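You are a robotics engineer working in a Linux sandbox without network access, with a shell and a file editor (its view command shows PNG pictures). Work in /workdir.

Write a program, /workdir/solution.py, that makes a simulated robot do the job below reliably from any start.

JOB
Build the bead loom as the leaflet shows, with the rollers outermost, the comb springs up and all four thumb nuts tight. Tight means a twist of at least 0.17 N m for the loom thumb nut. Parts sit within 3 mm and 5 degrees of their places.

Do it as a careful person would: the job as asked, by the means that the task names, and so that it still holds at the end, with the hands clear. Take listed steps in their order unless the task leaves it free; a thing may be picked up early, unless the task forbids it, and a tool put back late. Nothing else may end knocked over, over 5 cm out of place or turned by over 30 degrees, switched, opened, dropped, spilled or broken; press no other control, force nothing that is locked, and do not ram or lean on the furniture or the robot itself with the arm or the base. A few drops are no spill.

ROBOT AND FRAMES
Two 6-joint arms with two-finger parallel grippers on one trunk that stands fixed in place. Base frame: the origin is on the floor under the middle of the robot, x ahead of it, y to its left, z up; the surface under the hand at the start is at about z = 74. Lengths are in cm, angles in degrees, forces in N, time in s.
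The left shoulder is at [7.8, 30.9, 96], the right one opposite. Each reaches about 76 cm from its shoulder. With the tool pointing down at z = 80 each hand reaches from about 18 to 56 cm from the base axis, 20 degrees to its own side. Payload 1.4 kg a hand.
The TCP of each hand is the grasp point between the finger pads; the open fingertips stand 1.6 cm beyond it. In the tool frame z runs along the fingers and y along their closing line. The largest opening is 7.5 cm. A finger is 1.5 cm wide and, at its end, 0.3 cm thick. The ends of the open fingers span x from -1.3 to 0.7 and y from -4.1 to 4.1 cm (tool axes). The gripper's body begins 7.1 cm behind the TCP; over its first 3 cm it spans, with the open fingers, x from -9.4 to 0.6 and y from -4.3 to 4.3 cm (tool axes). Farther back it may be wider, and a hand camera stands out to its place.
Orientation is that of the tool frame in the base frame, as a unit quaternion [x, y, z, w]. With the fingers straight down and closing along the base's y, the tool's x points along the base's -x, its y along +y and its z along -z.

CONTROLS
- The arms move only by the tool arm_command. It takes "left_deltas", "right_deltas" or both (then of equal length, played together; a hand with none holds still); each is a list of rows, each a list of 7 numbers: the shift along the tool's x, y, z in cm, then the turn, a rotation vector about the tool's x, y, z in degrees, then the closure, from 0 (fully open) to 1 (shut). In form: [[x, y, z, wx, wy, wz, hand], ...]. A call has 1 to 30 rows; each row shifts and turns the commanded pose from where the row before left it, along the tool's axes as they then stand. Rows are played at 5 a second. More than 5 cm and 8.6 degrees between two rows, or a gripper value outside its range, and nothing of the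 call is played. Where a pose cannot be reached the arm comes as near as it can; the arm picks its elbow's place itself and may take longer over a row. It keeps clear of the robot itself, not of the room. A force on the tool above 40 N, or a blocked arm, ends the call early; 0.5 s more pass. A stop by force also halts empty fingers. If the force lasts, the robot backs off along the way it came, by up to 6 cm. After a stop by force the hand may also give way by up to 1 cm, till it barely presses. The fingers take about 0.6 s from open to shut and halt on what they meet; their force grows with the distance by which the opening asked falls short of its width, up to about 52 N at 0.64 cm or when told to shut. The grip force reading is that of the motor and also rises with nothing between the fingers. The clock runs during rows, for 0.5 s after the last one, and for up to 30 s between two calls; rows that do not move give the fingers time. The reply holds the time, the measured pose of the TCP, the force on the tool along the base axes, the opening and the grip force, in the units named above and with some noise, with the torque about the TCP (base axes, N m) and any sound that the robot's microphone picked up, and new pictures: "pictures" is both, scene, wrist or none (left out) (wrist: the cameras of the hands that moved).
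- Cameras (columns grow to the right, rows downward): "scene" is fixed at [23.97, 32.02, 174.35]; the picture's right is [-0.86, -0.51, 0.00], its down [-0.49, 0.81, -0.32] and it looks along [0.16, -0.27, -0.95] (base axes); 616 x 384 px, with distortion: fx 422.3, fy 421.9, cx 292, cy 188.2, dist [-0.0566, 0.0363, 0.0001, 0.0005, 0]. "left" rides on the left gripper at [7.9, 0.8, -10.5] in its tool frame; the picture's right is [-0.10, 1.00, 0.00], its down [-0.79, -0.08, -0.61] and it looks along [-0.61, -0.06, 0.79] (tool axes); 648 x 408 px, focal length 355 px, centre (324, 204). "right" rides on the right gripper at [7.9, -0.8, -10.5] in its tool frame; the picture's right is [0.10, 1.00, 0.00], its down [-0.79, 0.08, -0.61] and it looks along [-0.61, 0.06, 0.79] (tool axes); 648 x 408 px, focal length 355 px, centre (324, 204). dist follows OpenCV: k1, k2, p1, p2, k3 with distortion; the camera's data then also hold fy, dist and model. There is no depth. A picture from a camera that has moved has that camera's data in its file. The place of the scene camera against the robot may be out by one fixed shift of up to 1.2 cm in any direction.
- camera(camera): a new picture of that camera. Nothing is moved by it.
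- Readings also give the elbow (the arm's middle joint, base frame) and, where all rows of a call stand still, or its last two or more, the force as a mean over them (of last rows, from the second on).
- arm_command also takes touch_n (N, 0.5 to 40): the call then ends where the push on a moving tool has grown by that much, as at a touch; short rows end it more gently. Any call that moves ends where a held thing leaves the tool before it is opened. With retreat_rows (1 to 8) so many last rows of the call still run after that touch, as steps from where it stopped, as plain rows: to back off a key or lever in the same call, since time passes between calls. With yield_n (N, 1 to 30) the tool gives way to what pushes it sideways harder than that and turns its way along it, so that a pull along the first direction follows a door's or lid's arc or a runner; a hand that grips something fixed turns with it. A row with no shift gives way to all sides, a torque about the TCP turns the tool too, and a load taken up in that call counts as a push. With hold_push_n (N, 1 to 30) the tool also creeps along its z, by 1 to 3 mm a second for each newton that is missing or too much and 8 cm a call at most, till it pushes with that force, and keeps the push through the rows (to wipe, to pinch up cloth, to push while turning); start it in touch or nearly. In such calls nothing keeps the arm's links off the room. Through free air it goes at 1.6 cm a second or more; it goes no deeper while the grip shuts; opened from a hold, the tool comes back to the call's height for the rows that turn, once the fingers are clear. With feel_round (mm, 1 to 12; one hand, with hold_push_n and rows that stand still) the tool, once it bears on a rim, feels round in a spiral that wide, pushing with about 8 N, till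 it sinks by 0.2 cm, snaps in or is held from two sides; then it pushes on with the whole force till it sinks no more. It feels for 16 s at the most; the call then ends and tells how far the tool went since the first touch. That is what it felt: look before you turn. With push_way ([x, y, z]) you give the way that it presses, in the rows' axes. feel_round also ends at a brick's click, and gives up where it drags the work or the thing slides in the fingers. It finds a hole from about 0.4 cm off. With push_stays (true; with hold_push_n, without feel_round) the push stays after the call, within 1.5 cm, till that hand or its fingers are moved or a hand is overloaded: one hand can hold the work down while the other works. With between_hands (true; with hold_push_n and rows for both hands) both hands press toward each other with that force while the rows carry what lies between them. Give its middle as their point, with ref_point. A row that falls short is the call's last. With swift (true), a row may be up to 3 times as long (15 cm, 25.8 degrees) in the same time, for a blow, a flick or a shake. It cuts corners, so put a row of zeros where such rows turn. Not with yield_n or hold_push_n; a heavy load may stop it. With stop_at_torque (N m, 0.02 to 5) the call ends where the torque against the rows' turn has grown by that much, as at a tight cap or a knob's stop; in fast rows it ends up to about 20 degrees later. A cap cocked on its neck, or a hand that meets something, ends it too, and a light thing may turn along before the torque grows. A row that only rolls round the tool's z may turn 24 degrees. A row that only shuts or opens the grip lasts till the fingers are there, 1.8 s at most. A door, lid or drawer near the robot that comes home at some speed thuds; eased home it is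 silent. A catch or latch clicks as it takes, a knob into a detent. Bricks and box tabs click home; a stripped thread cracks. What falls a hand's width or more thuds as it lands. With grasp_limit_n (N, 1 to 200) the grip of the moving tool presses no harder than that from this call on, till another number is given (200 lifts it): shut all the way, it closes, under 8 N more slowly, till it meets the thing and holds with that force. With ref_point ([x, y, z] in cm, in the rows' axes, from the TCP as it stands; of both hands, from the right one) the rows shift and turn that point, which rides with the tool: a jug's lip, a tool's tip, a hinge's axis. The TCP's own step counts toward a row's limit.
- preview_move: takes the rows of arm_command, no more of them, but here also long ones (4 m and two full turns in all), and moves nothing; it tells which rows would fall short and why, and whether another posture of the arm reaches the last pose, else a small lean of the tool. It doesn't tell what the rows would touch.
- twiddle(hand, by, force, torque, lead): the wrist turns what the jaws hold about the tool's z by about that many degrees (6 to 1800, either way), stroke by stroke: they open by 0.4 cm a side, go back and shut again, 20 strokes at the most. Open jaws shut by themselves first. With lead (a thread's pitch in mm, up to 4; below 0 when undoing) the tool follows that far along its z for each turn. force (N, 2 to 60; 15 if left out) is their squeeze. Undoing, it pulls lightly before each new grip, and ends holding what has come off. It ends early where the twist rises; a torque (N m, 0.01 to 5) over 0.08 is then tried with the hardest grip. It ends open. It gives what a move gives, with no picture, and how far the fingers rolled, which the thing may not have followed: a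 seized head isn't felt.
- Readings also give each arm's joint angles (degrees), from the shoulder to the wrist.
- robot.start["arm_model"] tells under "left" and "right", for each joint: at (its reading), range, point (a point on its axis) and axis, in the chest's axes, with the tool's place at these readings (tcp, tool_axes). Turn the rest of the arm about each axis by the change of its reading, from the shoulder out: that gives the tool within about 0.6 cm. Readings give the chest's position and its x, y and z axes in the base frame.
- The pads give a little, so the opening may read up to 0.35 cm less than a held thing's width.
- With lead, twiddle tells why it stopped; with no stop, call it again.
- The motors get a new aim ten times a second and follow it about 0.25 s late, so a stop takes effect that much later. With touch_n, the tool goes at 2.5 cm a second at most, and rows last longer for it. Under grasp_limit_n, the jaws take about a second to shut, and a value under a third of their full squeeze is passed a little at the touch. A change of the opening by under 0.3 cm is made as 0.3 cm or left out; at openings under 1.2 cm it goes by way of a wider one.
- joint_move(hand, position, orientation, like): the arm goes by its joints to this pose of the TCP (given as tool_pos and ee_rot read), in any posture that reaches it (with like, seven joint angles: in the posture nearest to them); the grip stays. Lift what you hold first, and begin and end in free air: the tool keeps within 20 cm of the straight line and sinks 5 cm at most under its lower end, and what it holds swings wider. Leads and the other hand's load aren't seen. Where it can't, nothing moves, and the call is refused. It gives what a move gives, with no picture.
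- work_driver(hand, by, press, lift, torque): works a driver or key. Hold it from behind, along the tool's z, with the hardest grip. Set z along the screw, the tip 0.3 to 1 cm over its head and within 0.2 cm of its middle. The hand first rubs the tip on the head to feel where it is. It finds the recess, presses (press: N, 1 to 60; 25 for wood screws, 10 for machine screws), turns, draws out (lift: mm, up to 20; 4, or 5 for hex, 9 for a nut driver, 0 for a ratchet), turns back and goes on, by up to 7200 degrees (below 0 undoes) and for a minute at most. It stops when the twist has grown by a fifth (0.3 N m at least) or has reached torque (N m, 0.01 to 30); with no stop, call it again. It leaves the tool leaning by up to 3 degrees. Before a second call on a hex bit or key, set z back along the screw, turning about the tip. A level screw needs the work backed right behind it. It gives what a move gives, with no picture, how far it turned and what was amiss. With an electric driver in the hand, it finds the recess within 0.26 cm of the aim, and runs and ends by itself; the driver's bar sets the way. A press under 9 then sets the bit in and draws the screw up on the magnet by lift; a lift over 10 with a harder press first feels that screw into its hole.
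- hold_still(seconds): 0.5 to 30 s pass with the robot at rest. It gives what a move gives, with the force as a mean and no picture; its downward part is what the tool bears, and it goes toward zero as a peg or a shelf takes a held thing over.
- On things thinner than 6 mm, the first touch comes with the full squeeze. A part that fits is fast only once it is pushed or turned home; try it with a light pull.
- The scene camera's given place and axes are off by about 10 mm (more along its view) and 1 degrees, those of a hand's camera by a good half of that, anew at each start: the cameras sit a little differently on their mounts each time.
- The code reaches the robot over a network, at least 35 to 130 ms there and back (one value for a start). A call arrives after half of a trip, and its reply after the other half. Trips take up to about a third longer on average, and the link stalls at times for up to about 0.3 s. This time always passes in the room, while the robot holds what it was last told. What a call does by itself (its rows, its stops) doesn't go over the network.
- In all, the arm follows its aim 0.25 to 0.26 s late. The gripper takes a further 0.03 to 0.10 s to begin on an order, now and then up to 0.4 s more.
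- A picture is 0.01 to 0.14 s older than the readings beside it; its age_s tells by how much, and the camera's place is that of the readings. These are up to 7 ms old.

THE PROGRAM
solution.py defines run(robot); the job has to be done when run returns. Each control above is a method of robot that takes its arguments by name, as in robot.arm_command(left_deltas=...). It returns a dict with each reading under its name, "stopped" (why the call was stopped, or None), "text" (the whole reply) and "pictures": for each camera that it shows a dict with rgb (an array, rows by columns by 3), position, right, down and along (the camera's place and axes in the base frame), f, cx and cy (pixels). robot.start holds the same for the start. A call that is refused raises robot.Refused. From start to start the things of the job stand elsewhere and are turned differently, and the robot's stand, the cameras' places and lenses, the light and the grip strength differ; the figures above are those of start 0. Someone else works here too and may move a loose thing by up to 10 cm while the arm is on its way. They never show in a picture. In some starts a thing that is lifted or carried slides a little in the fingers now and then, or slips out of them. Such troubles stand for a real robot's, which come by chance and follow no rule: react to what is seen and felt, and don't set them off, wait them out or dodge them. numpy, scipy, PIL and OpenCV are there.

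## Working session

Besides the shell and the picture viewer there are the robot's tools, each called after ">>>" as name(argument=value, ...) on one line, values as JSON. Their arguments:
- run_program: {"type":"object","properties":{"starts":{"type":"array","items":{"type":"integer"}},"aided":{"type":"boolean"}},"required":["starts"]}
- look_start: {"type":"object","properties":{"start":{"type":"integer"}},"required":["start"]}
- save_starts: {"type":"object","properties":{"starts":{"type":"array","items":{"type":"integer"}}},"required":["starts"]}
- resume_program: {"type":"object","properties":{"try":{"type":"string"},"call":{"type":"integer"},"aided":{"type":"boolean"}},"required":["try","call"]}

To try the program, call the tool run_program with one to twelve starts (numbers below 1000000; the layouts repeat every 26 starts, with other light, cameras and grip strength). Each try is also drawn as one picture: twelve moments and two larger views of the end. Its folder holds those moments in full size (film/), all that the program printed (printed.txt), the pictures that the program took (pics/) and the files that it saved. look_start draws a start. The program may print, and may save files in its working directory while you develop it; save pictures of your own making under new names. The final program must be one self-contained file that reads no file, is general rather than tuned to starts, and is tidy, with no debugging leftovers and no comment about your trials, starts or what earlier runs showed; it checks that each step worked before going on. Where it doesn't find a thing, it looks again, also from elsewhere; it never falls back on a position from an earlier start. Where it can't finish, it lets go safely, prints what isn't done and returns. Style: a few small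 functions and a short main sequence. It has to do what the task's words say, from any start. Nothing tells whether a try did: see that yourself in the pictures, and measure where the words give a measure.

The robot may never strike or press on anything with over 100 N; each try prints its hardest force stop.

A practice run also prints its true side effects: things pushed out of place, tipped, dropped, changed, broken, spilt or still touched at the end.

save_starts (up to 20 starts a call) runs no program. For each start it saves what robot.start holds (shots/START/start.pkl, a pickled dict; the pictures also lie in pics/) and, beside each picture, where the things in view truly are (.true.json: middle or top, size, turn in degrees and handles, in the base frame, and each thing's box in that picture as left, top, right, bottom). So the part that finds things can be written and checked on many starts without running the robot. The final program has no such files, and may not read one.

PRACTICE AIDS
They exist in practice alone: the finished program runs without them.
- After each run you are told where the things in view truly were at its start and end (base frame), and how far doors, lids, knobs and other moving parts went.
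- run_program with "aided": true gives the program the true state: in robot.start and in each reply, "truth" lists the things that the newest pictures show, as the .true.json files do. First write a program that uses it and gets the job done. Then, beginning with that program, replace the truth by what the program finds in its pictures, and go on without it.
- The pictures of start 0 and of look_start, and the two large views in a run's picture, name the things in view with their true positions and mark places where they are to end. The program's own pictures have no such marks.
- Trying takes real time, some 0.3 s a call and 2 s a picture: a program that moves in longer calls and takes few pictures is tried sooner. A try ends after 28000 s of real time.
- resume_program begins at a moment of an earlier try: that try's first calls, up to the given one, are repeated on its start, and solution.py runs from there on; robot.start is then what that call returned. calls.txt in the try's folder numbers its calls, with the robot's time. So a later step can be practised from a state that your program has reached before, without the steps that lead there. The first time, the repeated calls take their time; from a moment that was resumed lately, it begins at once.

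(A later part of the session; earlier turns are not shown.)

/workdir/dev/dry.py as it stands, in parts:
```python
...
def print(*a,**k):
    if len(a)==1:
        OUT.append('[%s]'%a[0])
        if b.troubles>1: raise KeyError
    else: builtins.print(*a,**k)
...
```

View /workdir/view/a.png

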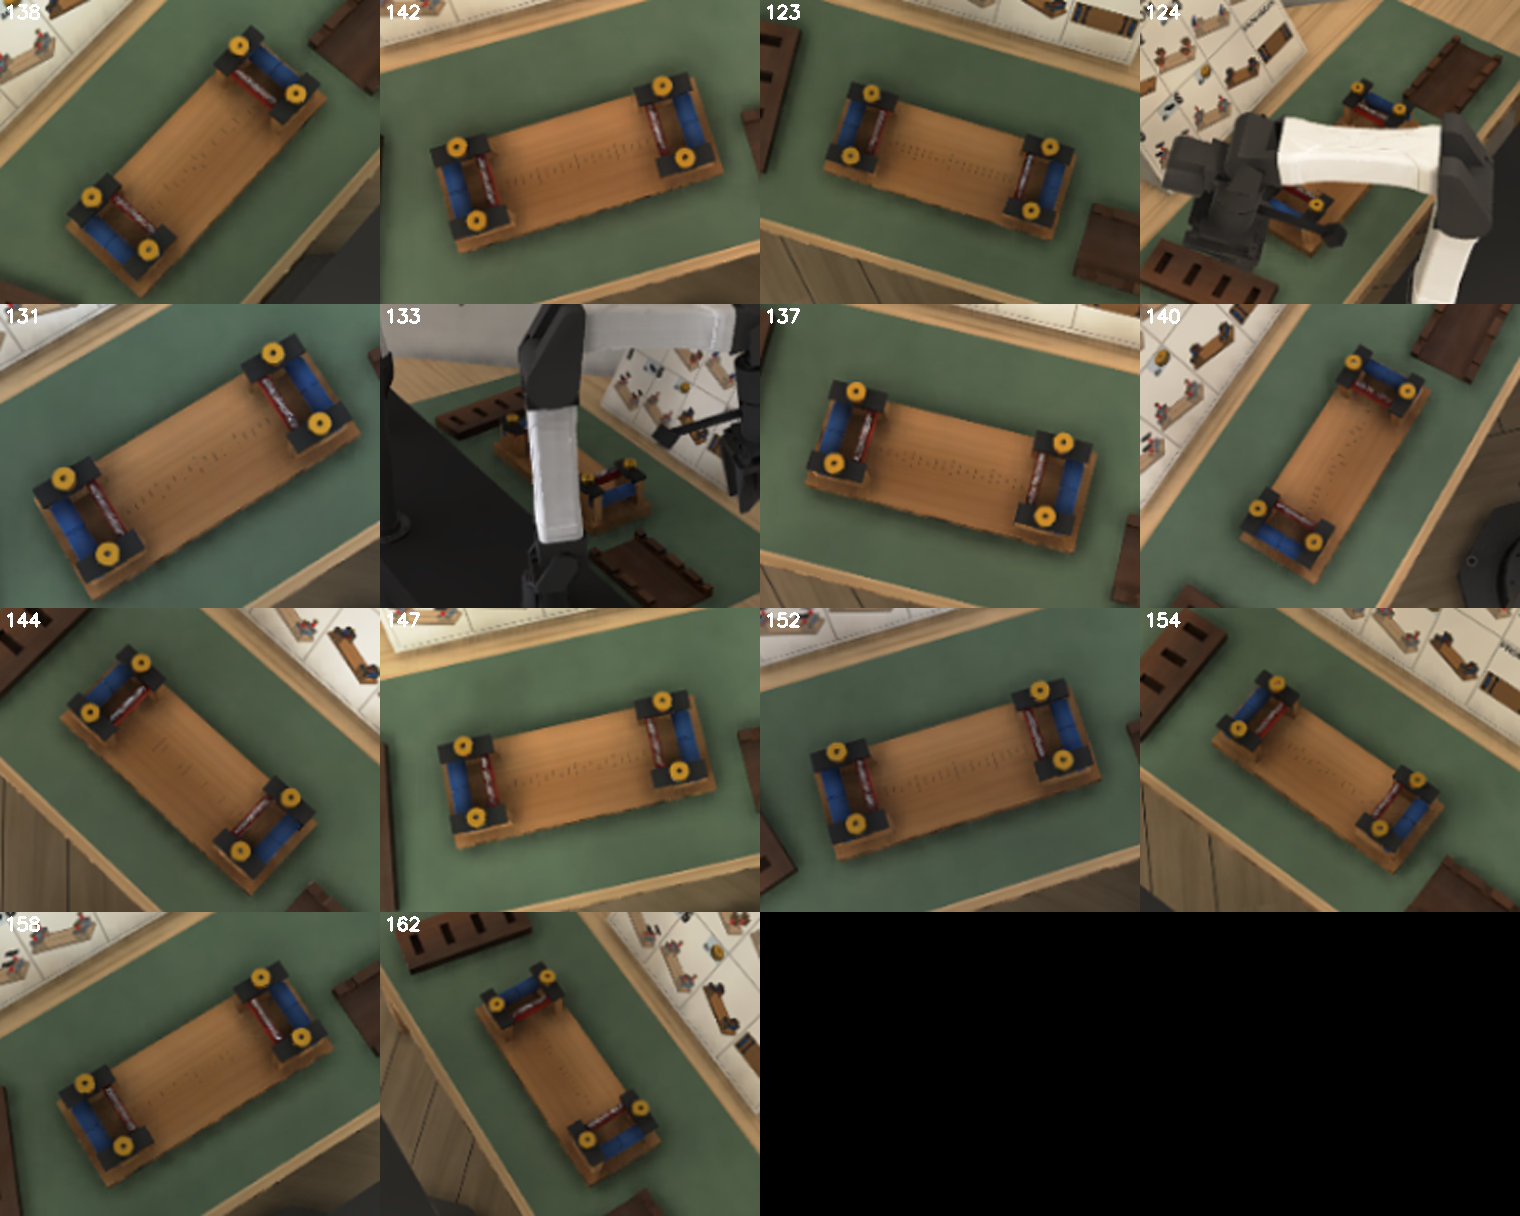

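```bash
cd /workdir && grep -n "something is in the way\|the arm falls short\|out of reach" -B6 src/e_arm.py | cut -c1-150 | head -70; cat dev/pl.py dev/pm.py; python3 - <<'EOF'
import glob,cv2,numpy as np,json,re
tiles=[]
for s in (124,133):
    d='/workdir/runs/036_start%d'%s
    f=sorted(glob.glob(d+'/pics/*.png'),key=lambda p:int(p.split('/')[-1].split('_')[0]))
    print(s,[x.split('/')[-1] for x in f[-3:]])
    big=cv2.imread(d+'/film.png'); tiles.append(cv2.resize(big[600:1000,:640],(648,408)))
    tiles.append(cv2.imread(f[-1]))
cv2.imwrite('/workdir/view/a.png',np.vstack([np.hstack(tiles[:2]),np.hstack(tiles[2:])]))
EOF
```

```text
53-    """The tool's pose relative to the shoulder for joint angles."""
54-    links = link_angles(q)
55-    return turn(Z, q[..., 0]) @ shift(2 + np.sin(links) @ LINKS, 0, np.cos(links) @ LINKS) @ wrist_turn(q) @ WRIST
56-
57-
58-def inverse(pose):
59:    """Joint angles for a pose relative to the shoulder; NaN where it is out of reach."""
--
85-def lead(q, change, share):
86-    """How far the command has to be ahead of the joints for them to make such a change."""
87-    return (share * friction(q) + PLAY) * np.sign(change) * (abs(change) > 0.06) - DROOP
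88-
89-
90-def joint_room(q):
91:    """Distance to the nearest joint limit, a straight elbow counting most; negative beyond it or out of reach."""
--
160-                                            orientation=Rotation.from_matrix(pose[:3, :3]).as_quat().tolist()))
161-            self.command, self.unsynced = q, 0
162-
163-    def play(self, commands, closures=None, **options):
164-        """Runs through commanded joint angles, one to a row. Returns why the robot stopped, if it did."""
165-        if not np.isfinite(commands).all():
166:            raise OutOfReach("the way is out of reach")
--
177-            ends += list(path[1:])
178-        for first in range(0, len(rows), 30):
179-            batch = rows[first:first + 30]
180-            self.read(self.robot.arm_command(**{self.name + "_deltas": batch}, **options))
181-            self.command, self.closure, self.unsynced = ends[first + len(batch)], batch[-1][6], self.unsynced + 1
182-            stopped = self.reply["stopped"]
183:            if stopped or "out of reach" in self.reply["text"]:
184-                self.command = self.motors - DROOP
185-                self.resync()
186-                if not stopped and abs(ends[-1] - self.motors).max() > 4:
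187:                    raise OutOfReach("the arm falls short")
--
201-    def glide(self, goal, step=1.0):
202-        """Moves the tool straight to a pose, by about that many cm a row."""
203-        way = untwist(inv(self.tool) @ goal)
204-        count = int(max(norm(way[:3]) / step, norm(way[3:]) / (3 * step))) + 1
205-        path = self.angles_for(self.tool @ twist(eased(np.zeros(6), way, count)))
206-        if joint_room(path).min() < -1.5:
207:            raise OutOfReach("the way is out of reach")
--
227-        joint_sets = JOINT_SETS[~JOINT_SETS[:, 1:3].any(1)] if gently else JOINT_SETS
228-        held_up = 0
229-        for count in range(tries):
230-            misses = self.misses(goal, point) + [0, 0, above, 0, 0, 0]
231-            too_high, misses = -misses[0, Z], misses / tolerances
232-            if (held_up := (held_up + 1) * (too_high > 0.55)) > 4:
233:                raise Trouble("something is in the way")
--
321-            self.follow(path)
322-
323-    def travel(self, goal, bodies):
324-        """Goes up, across and down to a pose, drawing the arm in on the way if it has to."""
325-        points, end = self.points(), self.angles_for(goal)
326-        if joint_room(end) < -1.5:
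327:            raise OutOfReach("the pose is out of reach")
# pl.py run from to : picture list with camera heights
import sys,glob,json
d='/workdir/runs/'+sys.argv[1]; L=sorted((int(f.split('/')[-1].split('_')[0]),f) for f in glob.glob(d+'/pics/*.json'))
print(' '.join('%d%s(%.0f)'%(n,f.split('_')[-1][0],json.load(open(f))['position'][2]) for n,f in L if int(sys.argv[2])<=n<=int(sys.argv[3])))
# pm.py run cols scale n...   montage of the program's pictures
import sys,glob,cv2,numpy as np
d=glob.glob('/workdir/runs/'+sys.argv[1])[0]; cols=int(sys.argv[2]); sc=float(sys.argv[3]); ims=[]
for a in sys.argv[4:]:
    f=glob.glob(d+'/pics/%03d_*.png'%int(a))[0]; im=cv2.resize(cv2.imread(f),None,fx=sc,fy=sc,interpolation=cv2.INTER_AREA if sc<1 else cv2.INTER_CUBIC)
    cv2.putText(im,f.split('/')[-1][:-4],(4,16),0,0.5,(0,0,255),2); ims.append(im)
while len(ims)%cols: ims.append(ims[0]*0)
cv2.imwrite('/workdir/view/a.png',np.vstack([np.hstack(ims[i:i+cols]) for i in range(0,len(ims),cols)]))
124 ['1180_left.png', '1185_left.png', '1190_left.png']
133 ['1306_right.png', '1312_right.png', '1320_right.png']
```

View /workdir/view/a.png

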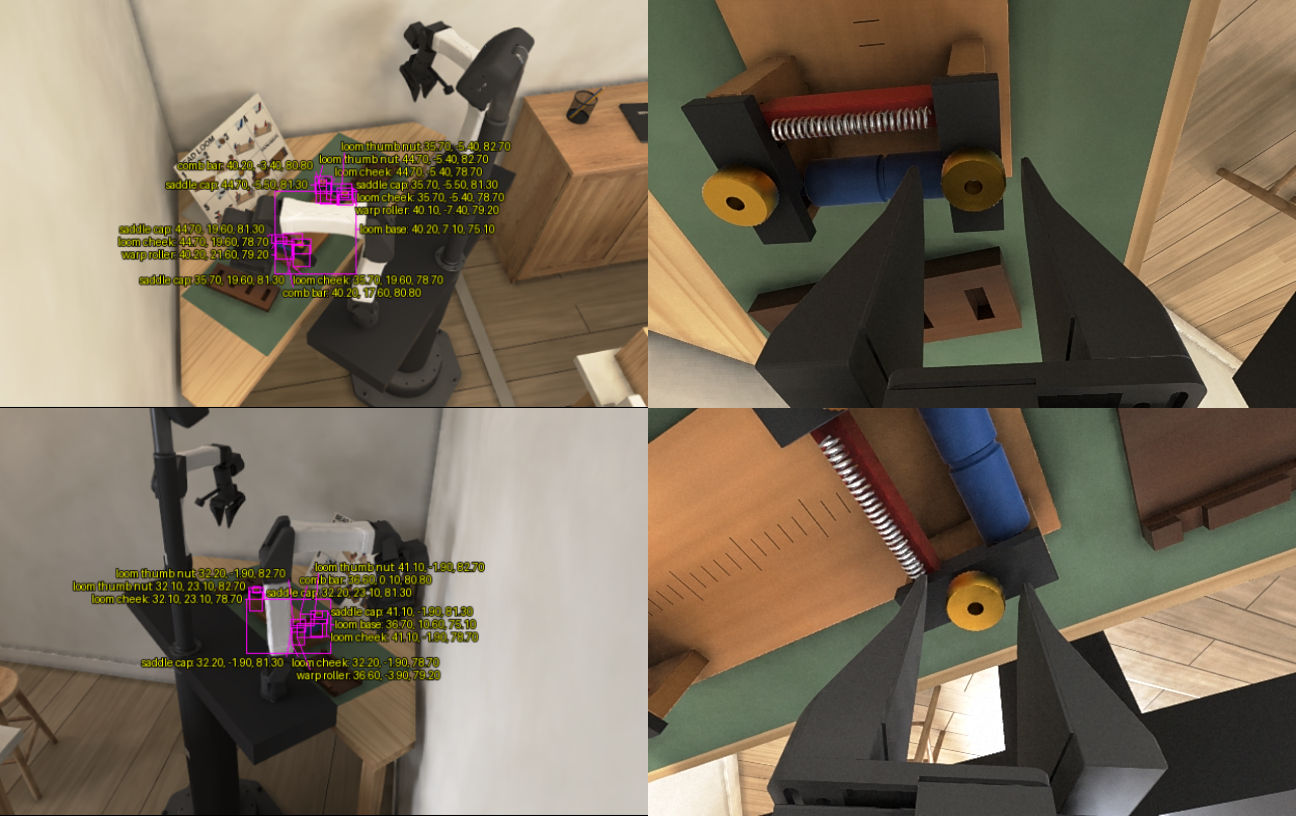

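```bash
cd /workdir && python3 dev/pl.py 036_start133 700 1330 | tr ' ' '\n' | grep l | tail -4 | tr '\n' ' '; echo; grep -v "arm_command$\|camera$\|joint_move$" runs/035_start138/calls.txt | head; echo 158; python3 dev/pl.py 036_start158 240 470; echo 140; python3 dev/pl.py 036_start140 380 900; echo 152; python3 dev/pl.py 036_start152 520 1000
```

```text
1025l(95) 1032l(95) 1038l(95) 1046l(94) 
158
243l(94) 245l(96) 249l(95) 251l(94) 257l(93) 261l(94) 263l(93) 268l(92) 277l(91) 282l(94) 285l(95) 287l(94) 298l(93) 301l(94) 303l(92) 308l(92) 318l(90) 322l(95) 327r(90) 329r(89) 335r(89) 337r(94) 339r(93) 343r(93) 355r(90) 359r(96) 362r(90) 364r(89) 372r(88) 375r(93) 377r(93) 382r(93) 384r(92) 395r(89) 399r(96) 401r(96) 407r(103) 412l(93) 414l(93) 421l(92) 423l(93) 425l(93) 428l(93) 439l(90) 443l(97) 447r(90) 449r(88) 458r(88) 460r(96) 462r(94) 468r(94) 470r(94)
140
386r(91) 391r(91) 402r(88) 407r(97) 410r(87) 412r(86) 418r(86) 420r(93) 422r(91) 425r(90) 429r(89) 430r(89) 434r(90) 440r(89) 444r(97) 446r(98) 453r(104) 457l(94) 459l(92) 471l(92) 474l(94) 476l(92) 486l(92) 495l(92) 505l(92) 515l(92) 525l(92) 534l(92) 541l(92) 544l(91) 545l(91) 555l(91) 565l(91) 575l(91) 584l(91) 589l(91) 593l(91) 595l(91) 597l(91) 603l(91) 605l(91) 610l(91) 617l(90) 621l(98) 625r(87) 627r(85) 635r(85) 637r(92) 639r(91) 646r(90) 650r(90) 652r(90) 655r(90) 656r(90) 659r(90) 661r(90) 670r(89) 674r(98) 676r(98) 678r(98) 682l(87) 688l(104) 691l(102) 693l(93) 695l(95) 699l(85) 701l(83) 711l(83) 714l(92) 716l(90) 720l(90) 722l(90) 731l(88) 735l(99) 739r(84) 742r(81) 753r(82) 757r(82) 772l(91) 778l(104) 781l(90) 783l(88) 791l(89) 794l(97) 796l(96) 802l(95) 809l(93) 813l(99) 816l(85) 818l(83) 826l(83) 829l(92) 831l(90) 833l(90) 841l(88) 845l(99) 848l(85) 850l(83) 860l(84) 862l(91) 864l(91) 875l(90)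 884l(90) 894l(90)
152
522l(98) 527r(89) 529r(87) 535r(88) 538r(93) 540r(92) 547r(91) 549r(91) 552r(91) 553r(91) 555r(91) 560r(90) 562r(91) 571r(91) 574r(91) 581r(90) 583r(90) 591r(91) 596r(90) 598r(90) 607r(91) 617r(91) 627r(91) 633r(90) 635r(90) 644r(91) 654r(91) 663r(91) 669r(91) 671r(91) 674r(91) 679r(90) 681r(91) 690r(91) 700r(91) 706r(91) 708r(91) 717r(91) 722r(91) 727r(91) 732r(90) 737r(98) 742l(84) 744l(82) 762l(82) 764l(90) 766l(88) 773l(88) 776l(88) 783l(87) 787l(98) 789l(97) 795l(103) 800r(95) 802r(92) 814r(93) 816r(93) 818r(92) 828r(92) 830r(92) 838r(90) 842r(99) 847r(90) 849r(88) 857r(89) 860r(97) 862r(96) 866r(95) 873r(93) 877r(99) 881l(83) 888l(104) 890l(100) 892l(93) 894l(95) 898l(85) 900l(83) 906l(84) 908l(92) 910l(90) 915l(90) 917l(90) 926l(88) 931l(98) 934l(83) 936l(81) 947l(82) 949l(89) 951l(88) 956l(88) 961l(87) 963l(88) 965l(88) 969l(87) 971l(88) 977l(88) 983l(86) 987l(98) 991r(87) 993r(84)
```

```bash
cd /workdir && python3 - <<'EOF'
import glob,cv2,numpy as np
rows=[('036_start133',[1046,1038,1032,1025]),('036_start158',[384,395,399,401]),('036_start140',[661,670,674,678]),('036_start152',[776,783,787,789]),('036_start140',[783,791,794,796])]
out=[]
for d,ns in rows:
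    t=[]
    for n in ns:
        f=glob.glob('/workdir/runs/%s/pics/%03d_*.png'%(d,n))[0]; im=cv2.resize(cv2.imread(f),None,fx=.6,fy=.6,interpolation=cv2.INTER_AREA)
        cv2.putText(im,'%s:%d'%(d[-3:],n),(4,16),0,.5,(0,0,255),2); t.append(im)
    out.append(np.hstack(t))
cv2.imwrite('/workdir/view/a.png',np.vstack(out))
EOF
```

```text
(no output)
```

View /workdir/view/a.png

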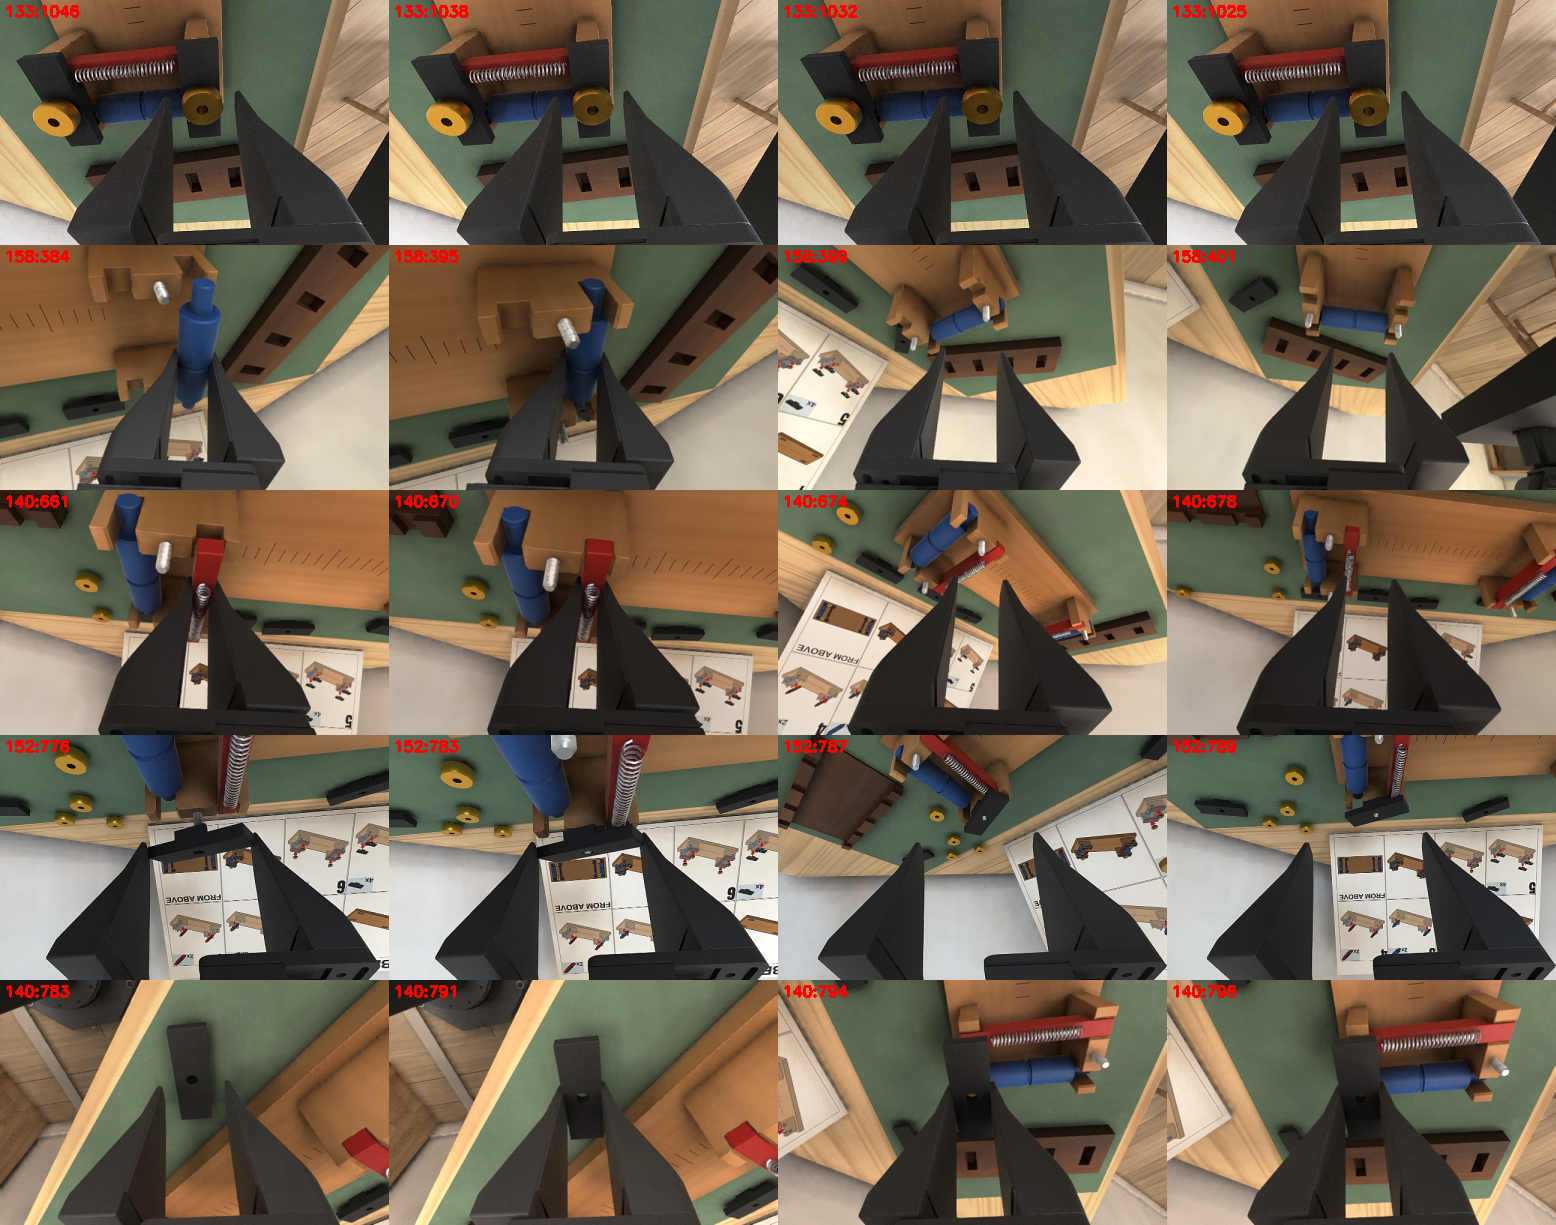

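```bash
cd /workdir && python3 dev/pl.py 035_start138 600 1130 | tr ' ' '\n' | awk -F'[()]' '{printf "%s(%s) ", $1, $2}' | fold -w 200; echo; grep -n -i "open(\|pickle\|import \|truth\|start [0-9]\|TODO\|debug\|trial" solution.py | cut -c1-140; head -20 solution.py; python3 -m pyflakes solution.py 2>/dev/null | head
```

```text
605r(95) 607r(94) 612r(94) 620r(99) 623r(98) 625r(96) 631r(96) 639r(96) 645r(96) 651r(96) 658r(96) 665r(96) 671r(96) 678r(96) 684r(96) 691r(96) 698r(96) 710r(90) 712r(88) 722r(88) 725r(97) 727r(96) 73
1r(95) 735r(95) 737r(95) 743r(95) 749r(99) 752r(98) 754r(96) 762r(96) 768r(96) 774r(96) 783r(96) 790r(96) 796r(96) 803r(96) 809r(96) 815r(96) 823r(96) 838r(86) 840r(84) 848r(83) 855r(102) 857r(100) 85
9r(94) 861r(94) 865r(86) 868r(84) 875r(84) 877r(92) 879r(91) 886r(91) 888r(91) 894r(90) 896r(90) 901r(90) 908r(99) 913l(97) 916l(95) 925l(95) 932l(95) 939l(95) 945l(95) 951l(95) 960l(95) 966l(95) 972l
(95) 979l(95) 985l(95) 1001r(87) 1003r(85) 1013r(85) 1016r(94) 1018r(93) 1021r(93) 1027r(92) 1029r(92) 1034r(92) 1041r(99) 1048l(97) 1050l(95) 1056l(95) 1064l(95) 1071l(95) 1078l(95) 1084l(95) 1090l(9
5) 1098l(95) 1106l(95) 1112l(95) 1118l(95) 1125l(94) 
6:import contextlib
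7:import functools
8:import itertools
9:from dataclasses import dataclass
11:import cv2
12:import numpy as np
13:from numpy.linalg import inv, norm
14:from scipy.optimize import least_squares
15:from scipy.spatial import ConvexHull
16:from scipy.spatial.transform import Rotation
"""Builds the bead loom with two arms, guided by the cameras on the hands.

Lengths are in cm and angles in degrees. A pose is a 4 x 4 matrix, and most
functions also take stacks of poses.
"""
import contextlib
import functools
import itertools
from dataclasses import dataclass

import cv2
import numpy as np
from numpy.linalg import inv, norm
from scipy.optimize import least_squares
from scipy.spatial import ConvexHull
from scipy.spatial.transform import Rotation

# ---------------------------------------------------------------- poses

X, Y, Z = 0, 1, 2
```

```bash
cd /workdir && python3 dev/pm.py 035_start138 3 0.7 840 848 855 857 859 865
```

```text
(no output)
```

View /workdir/view/a.png

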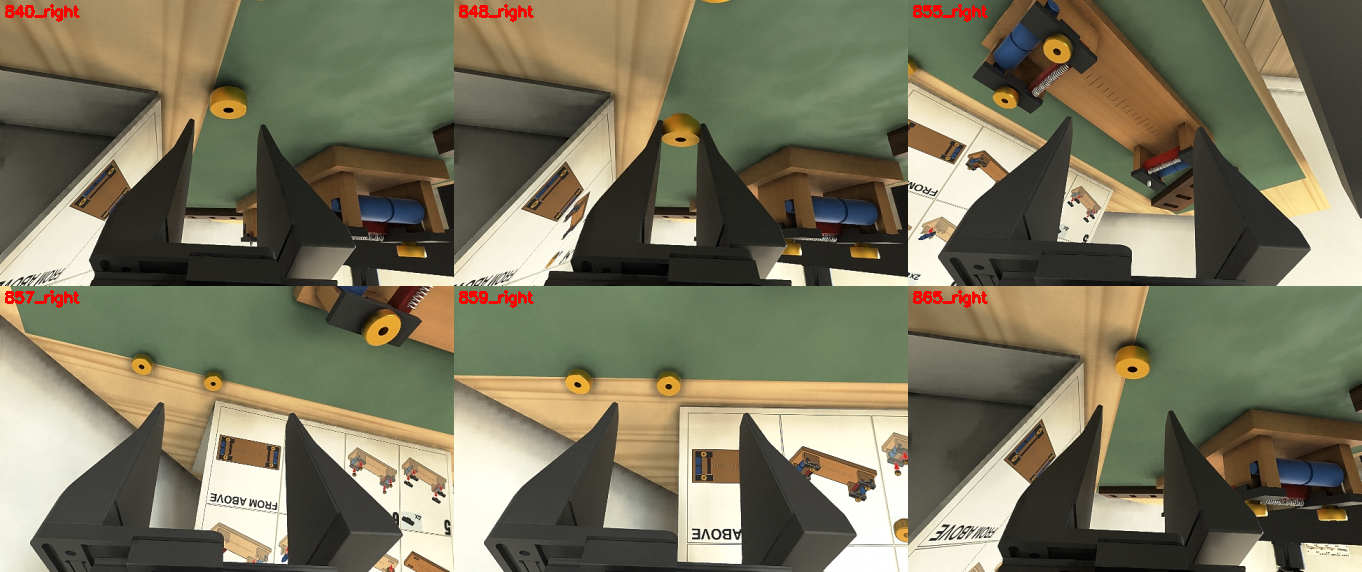

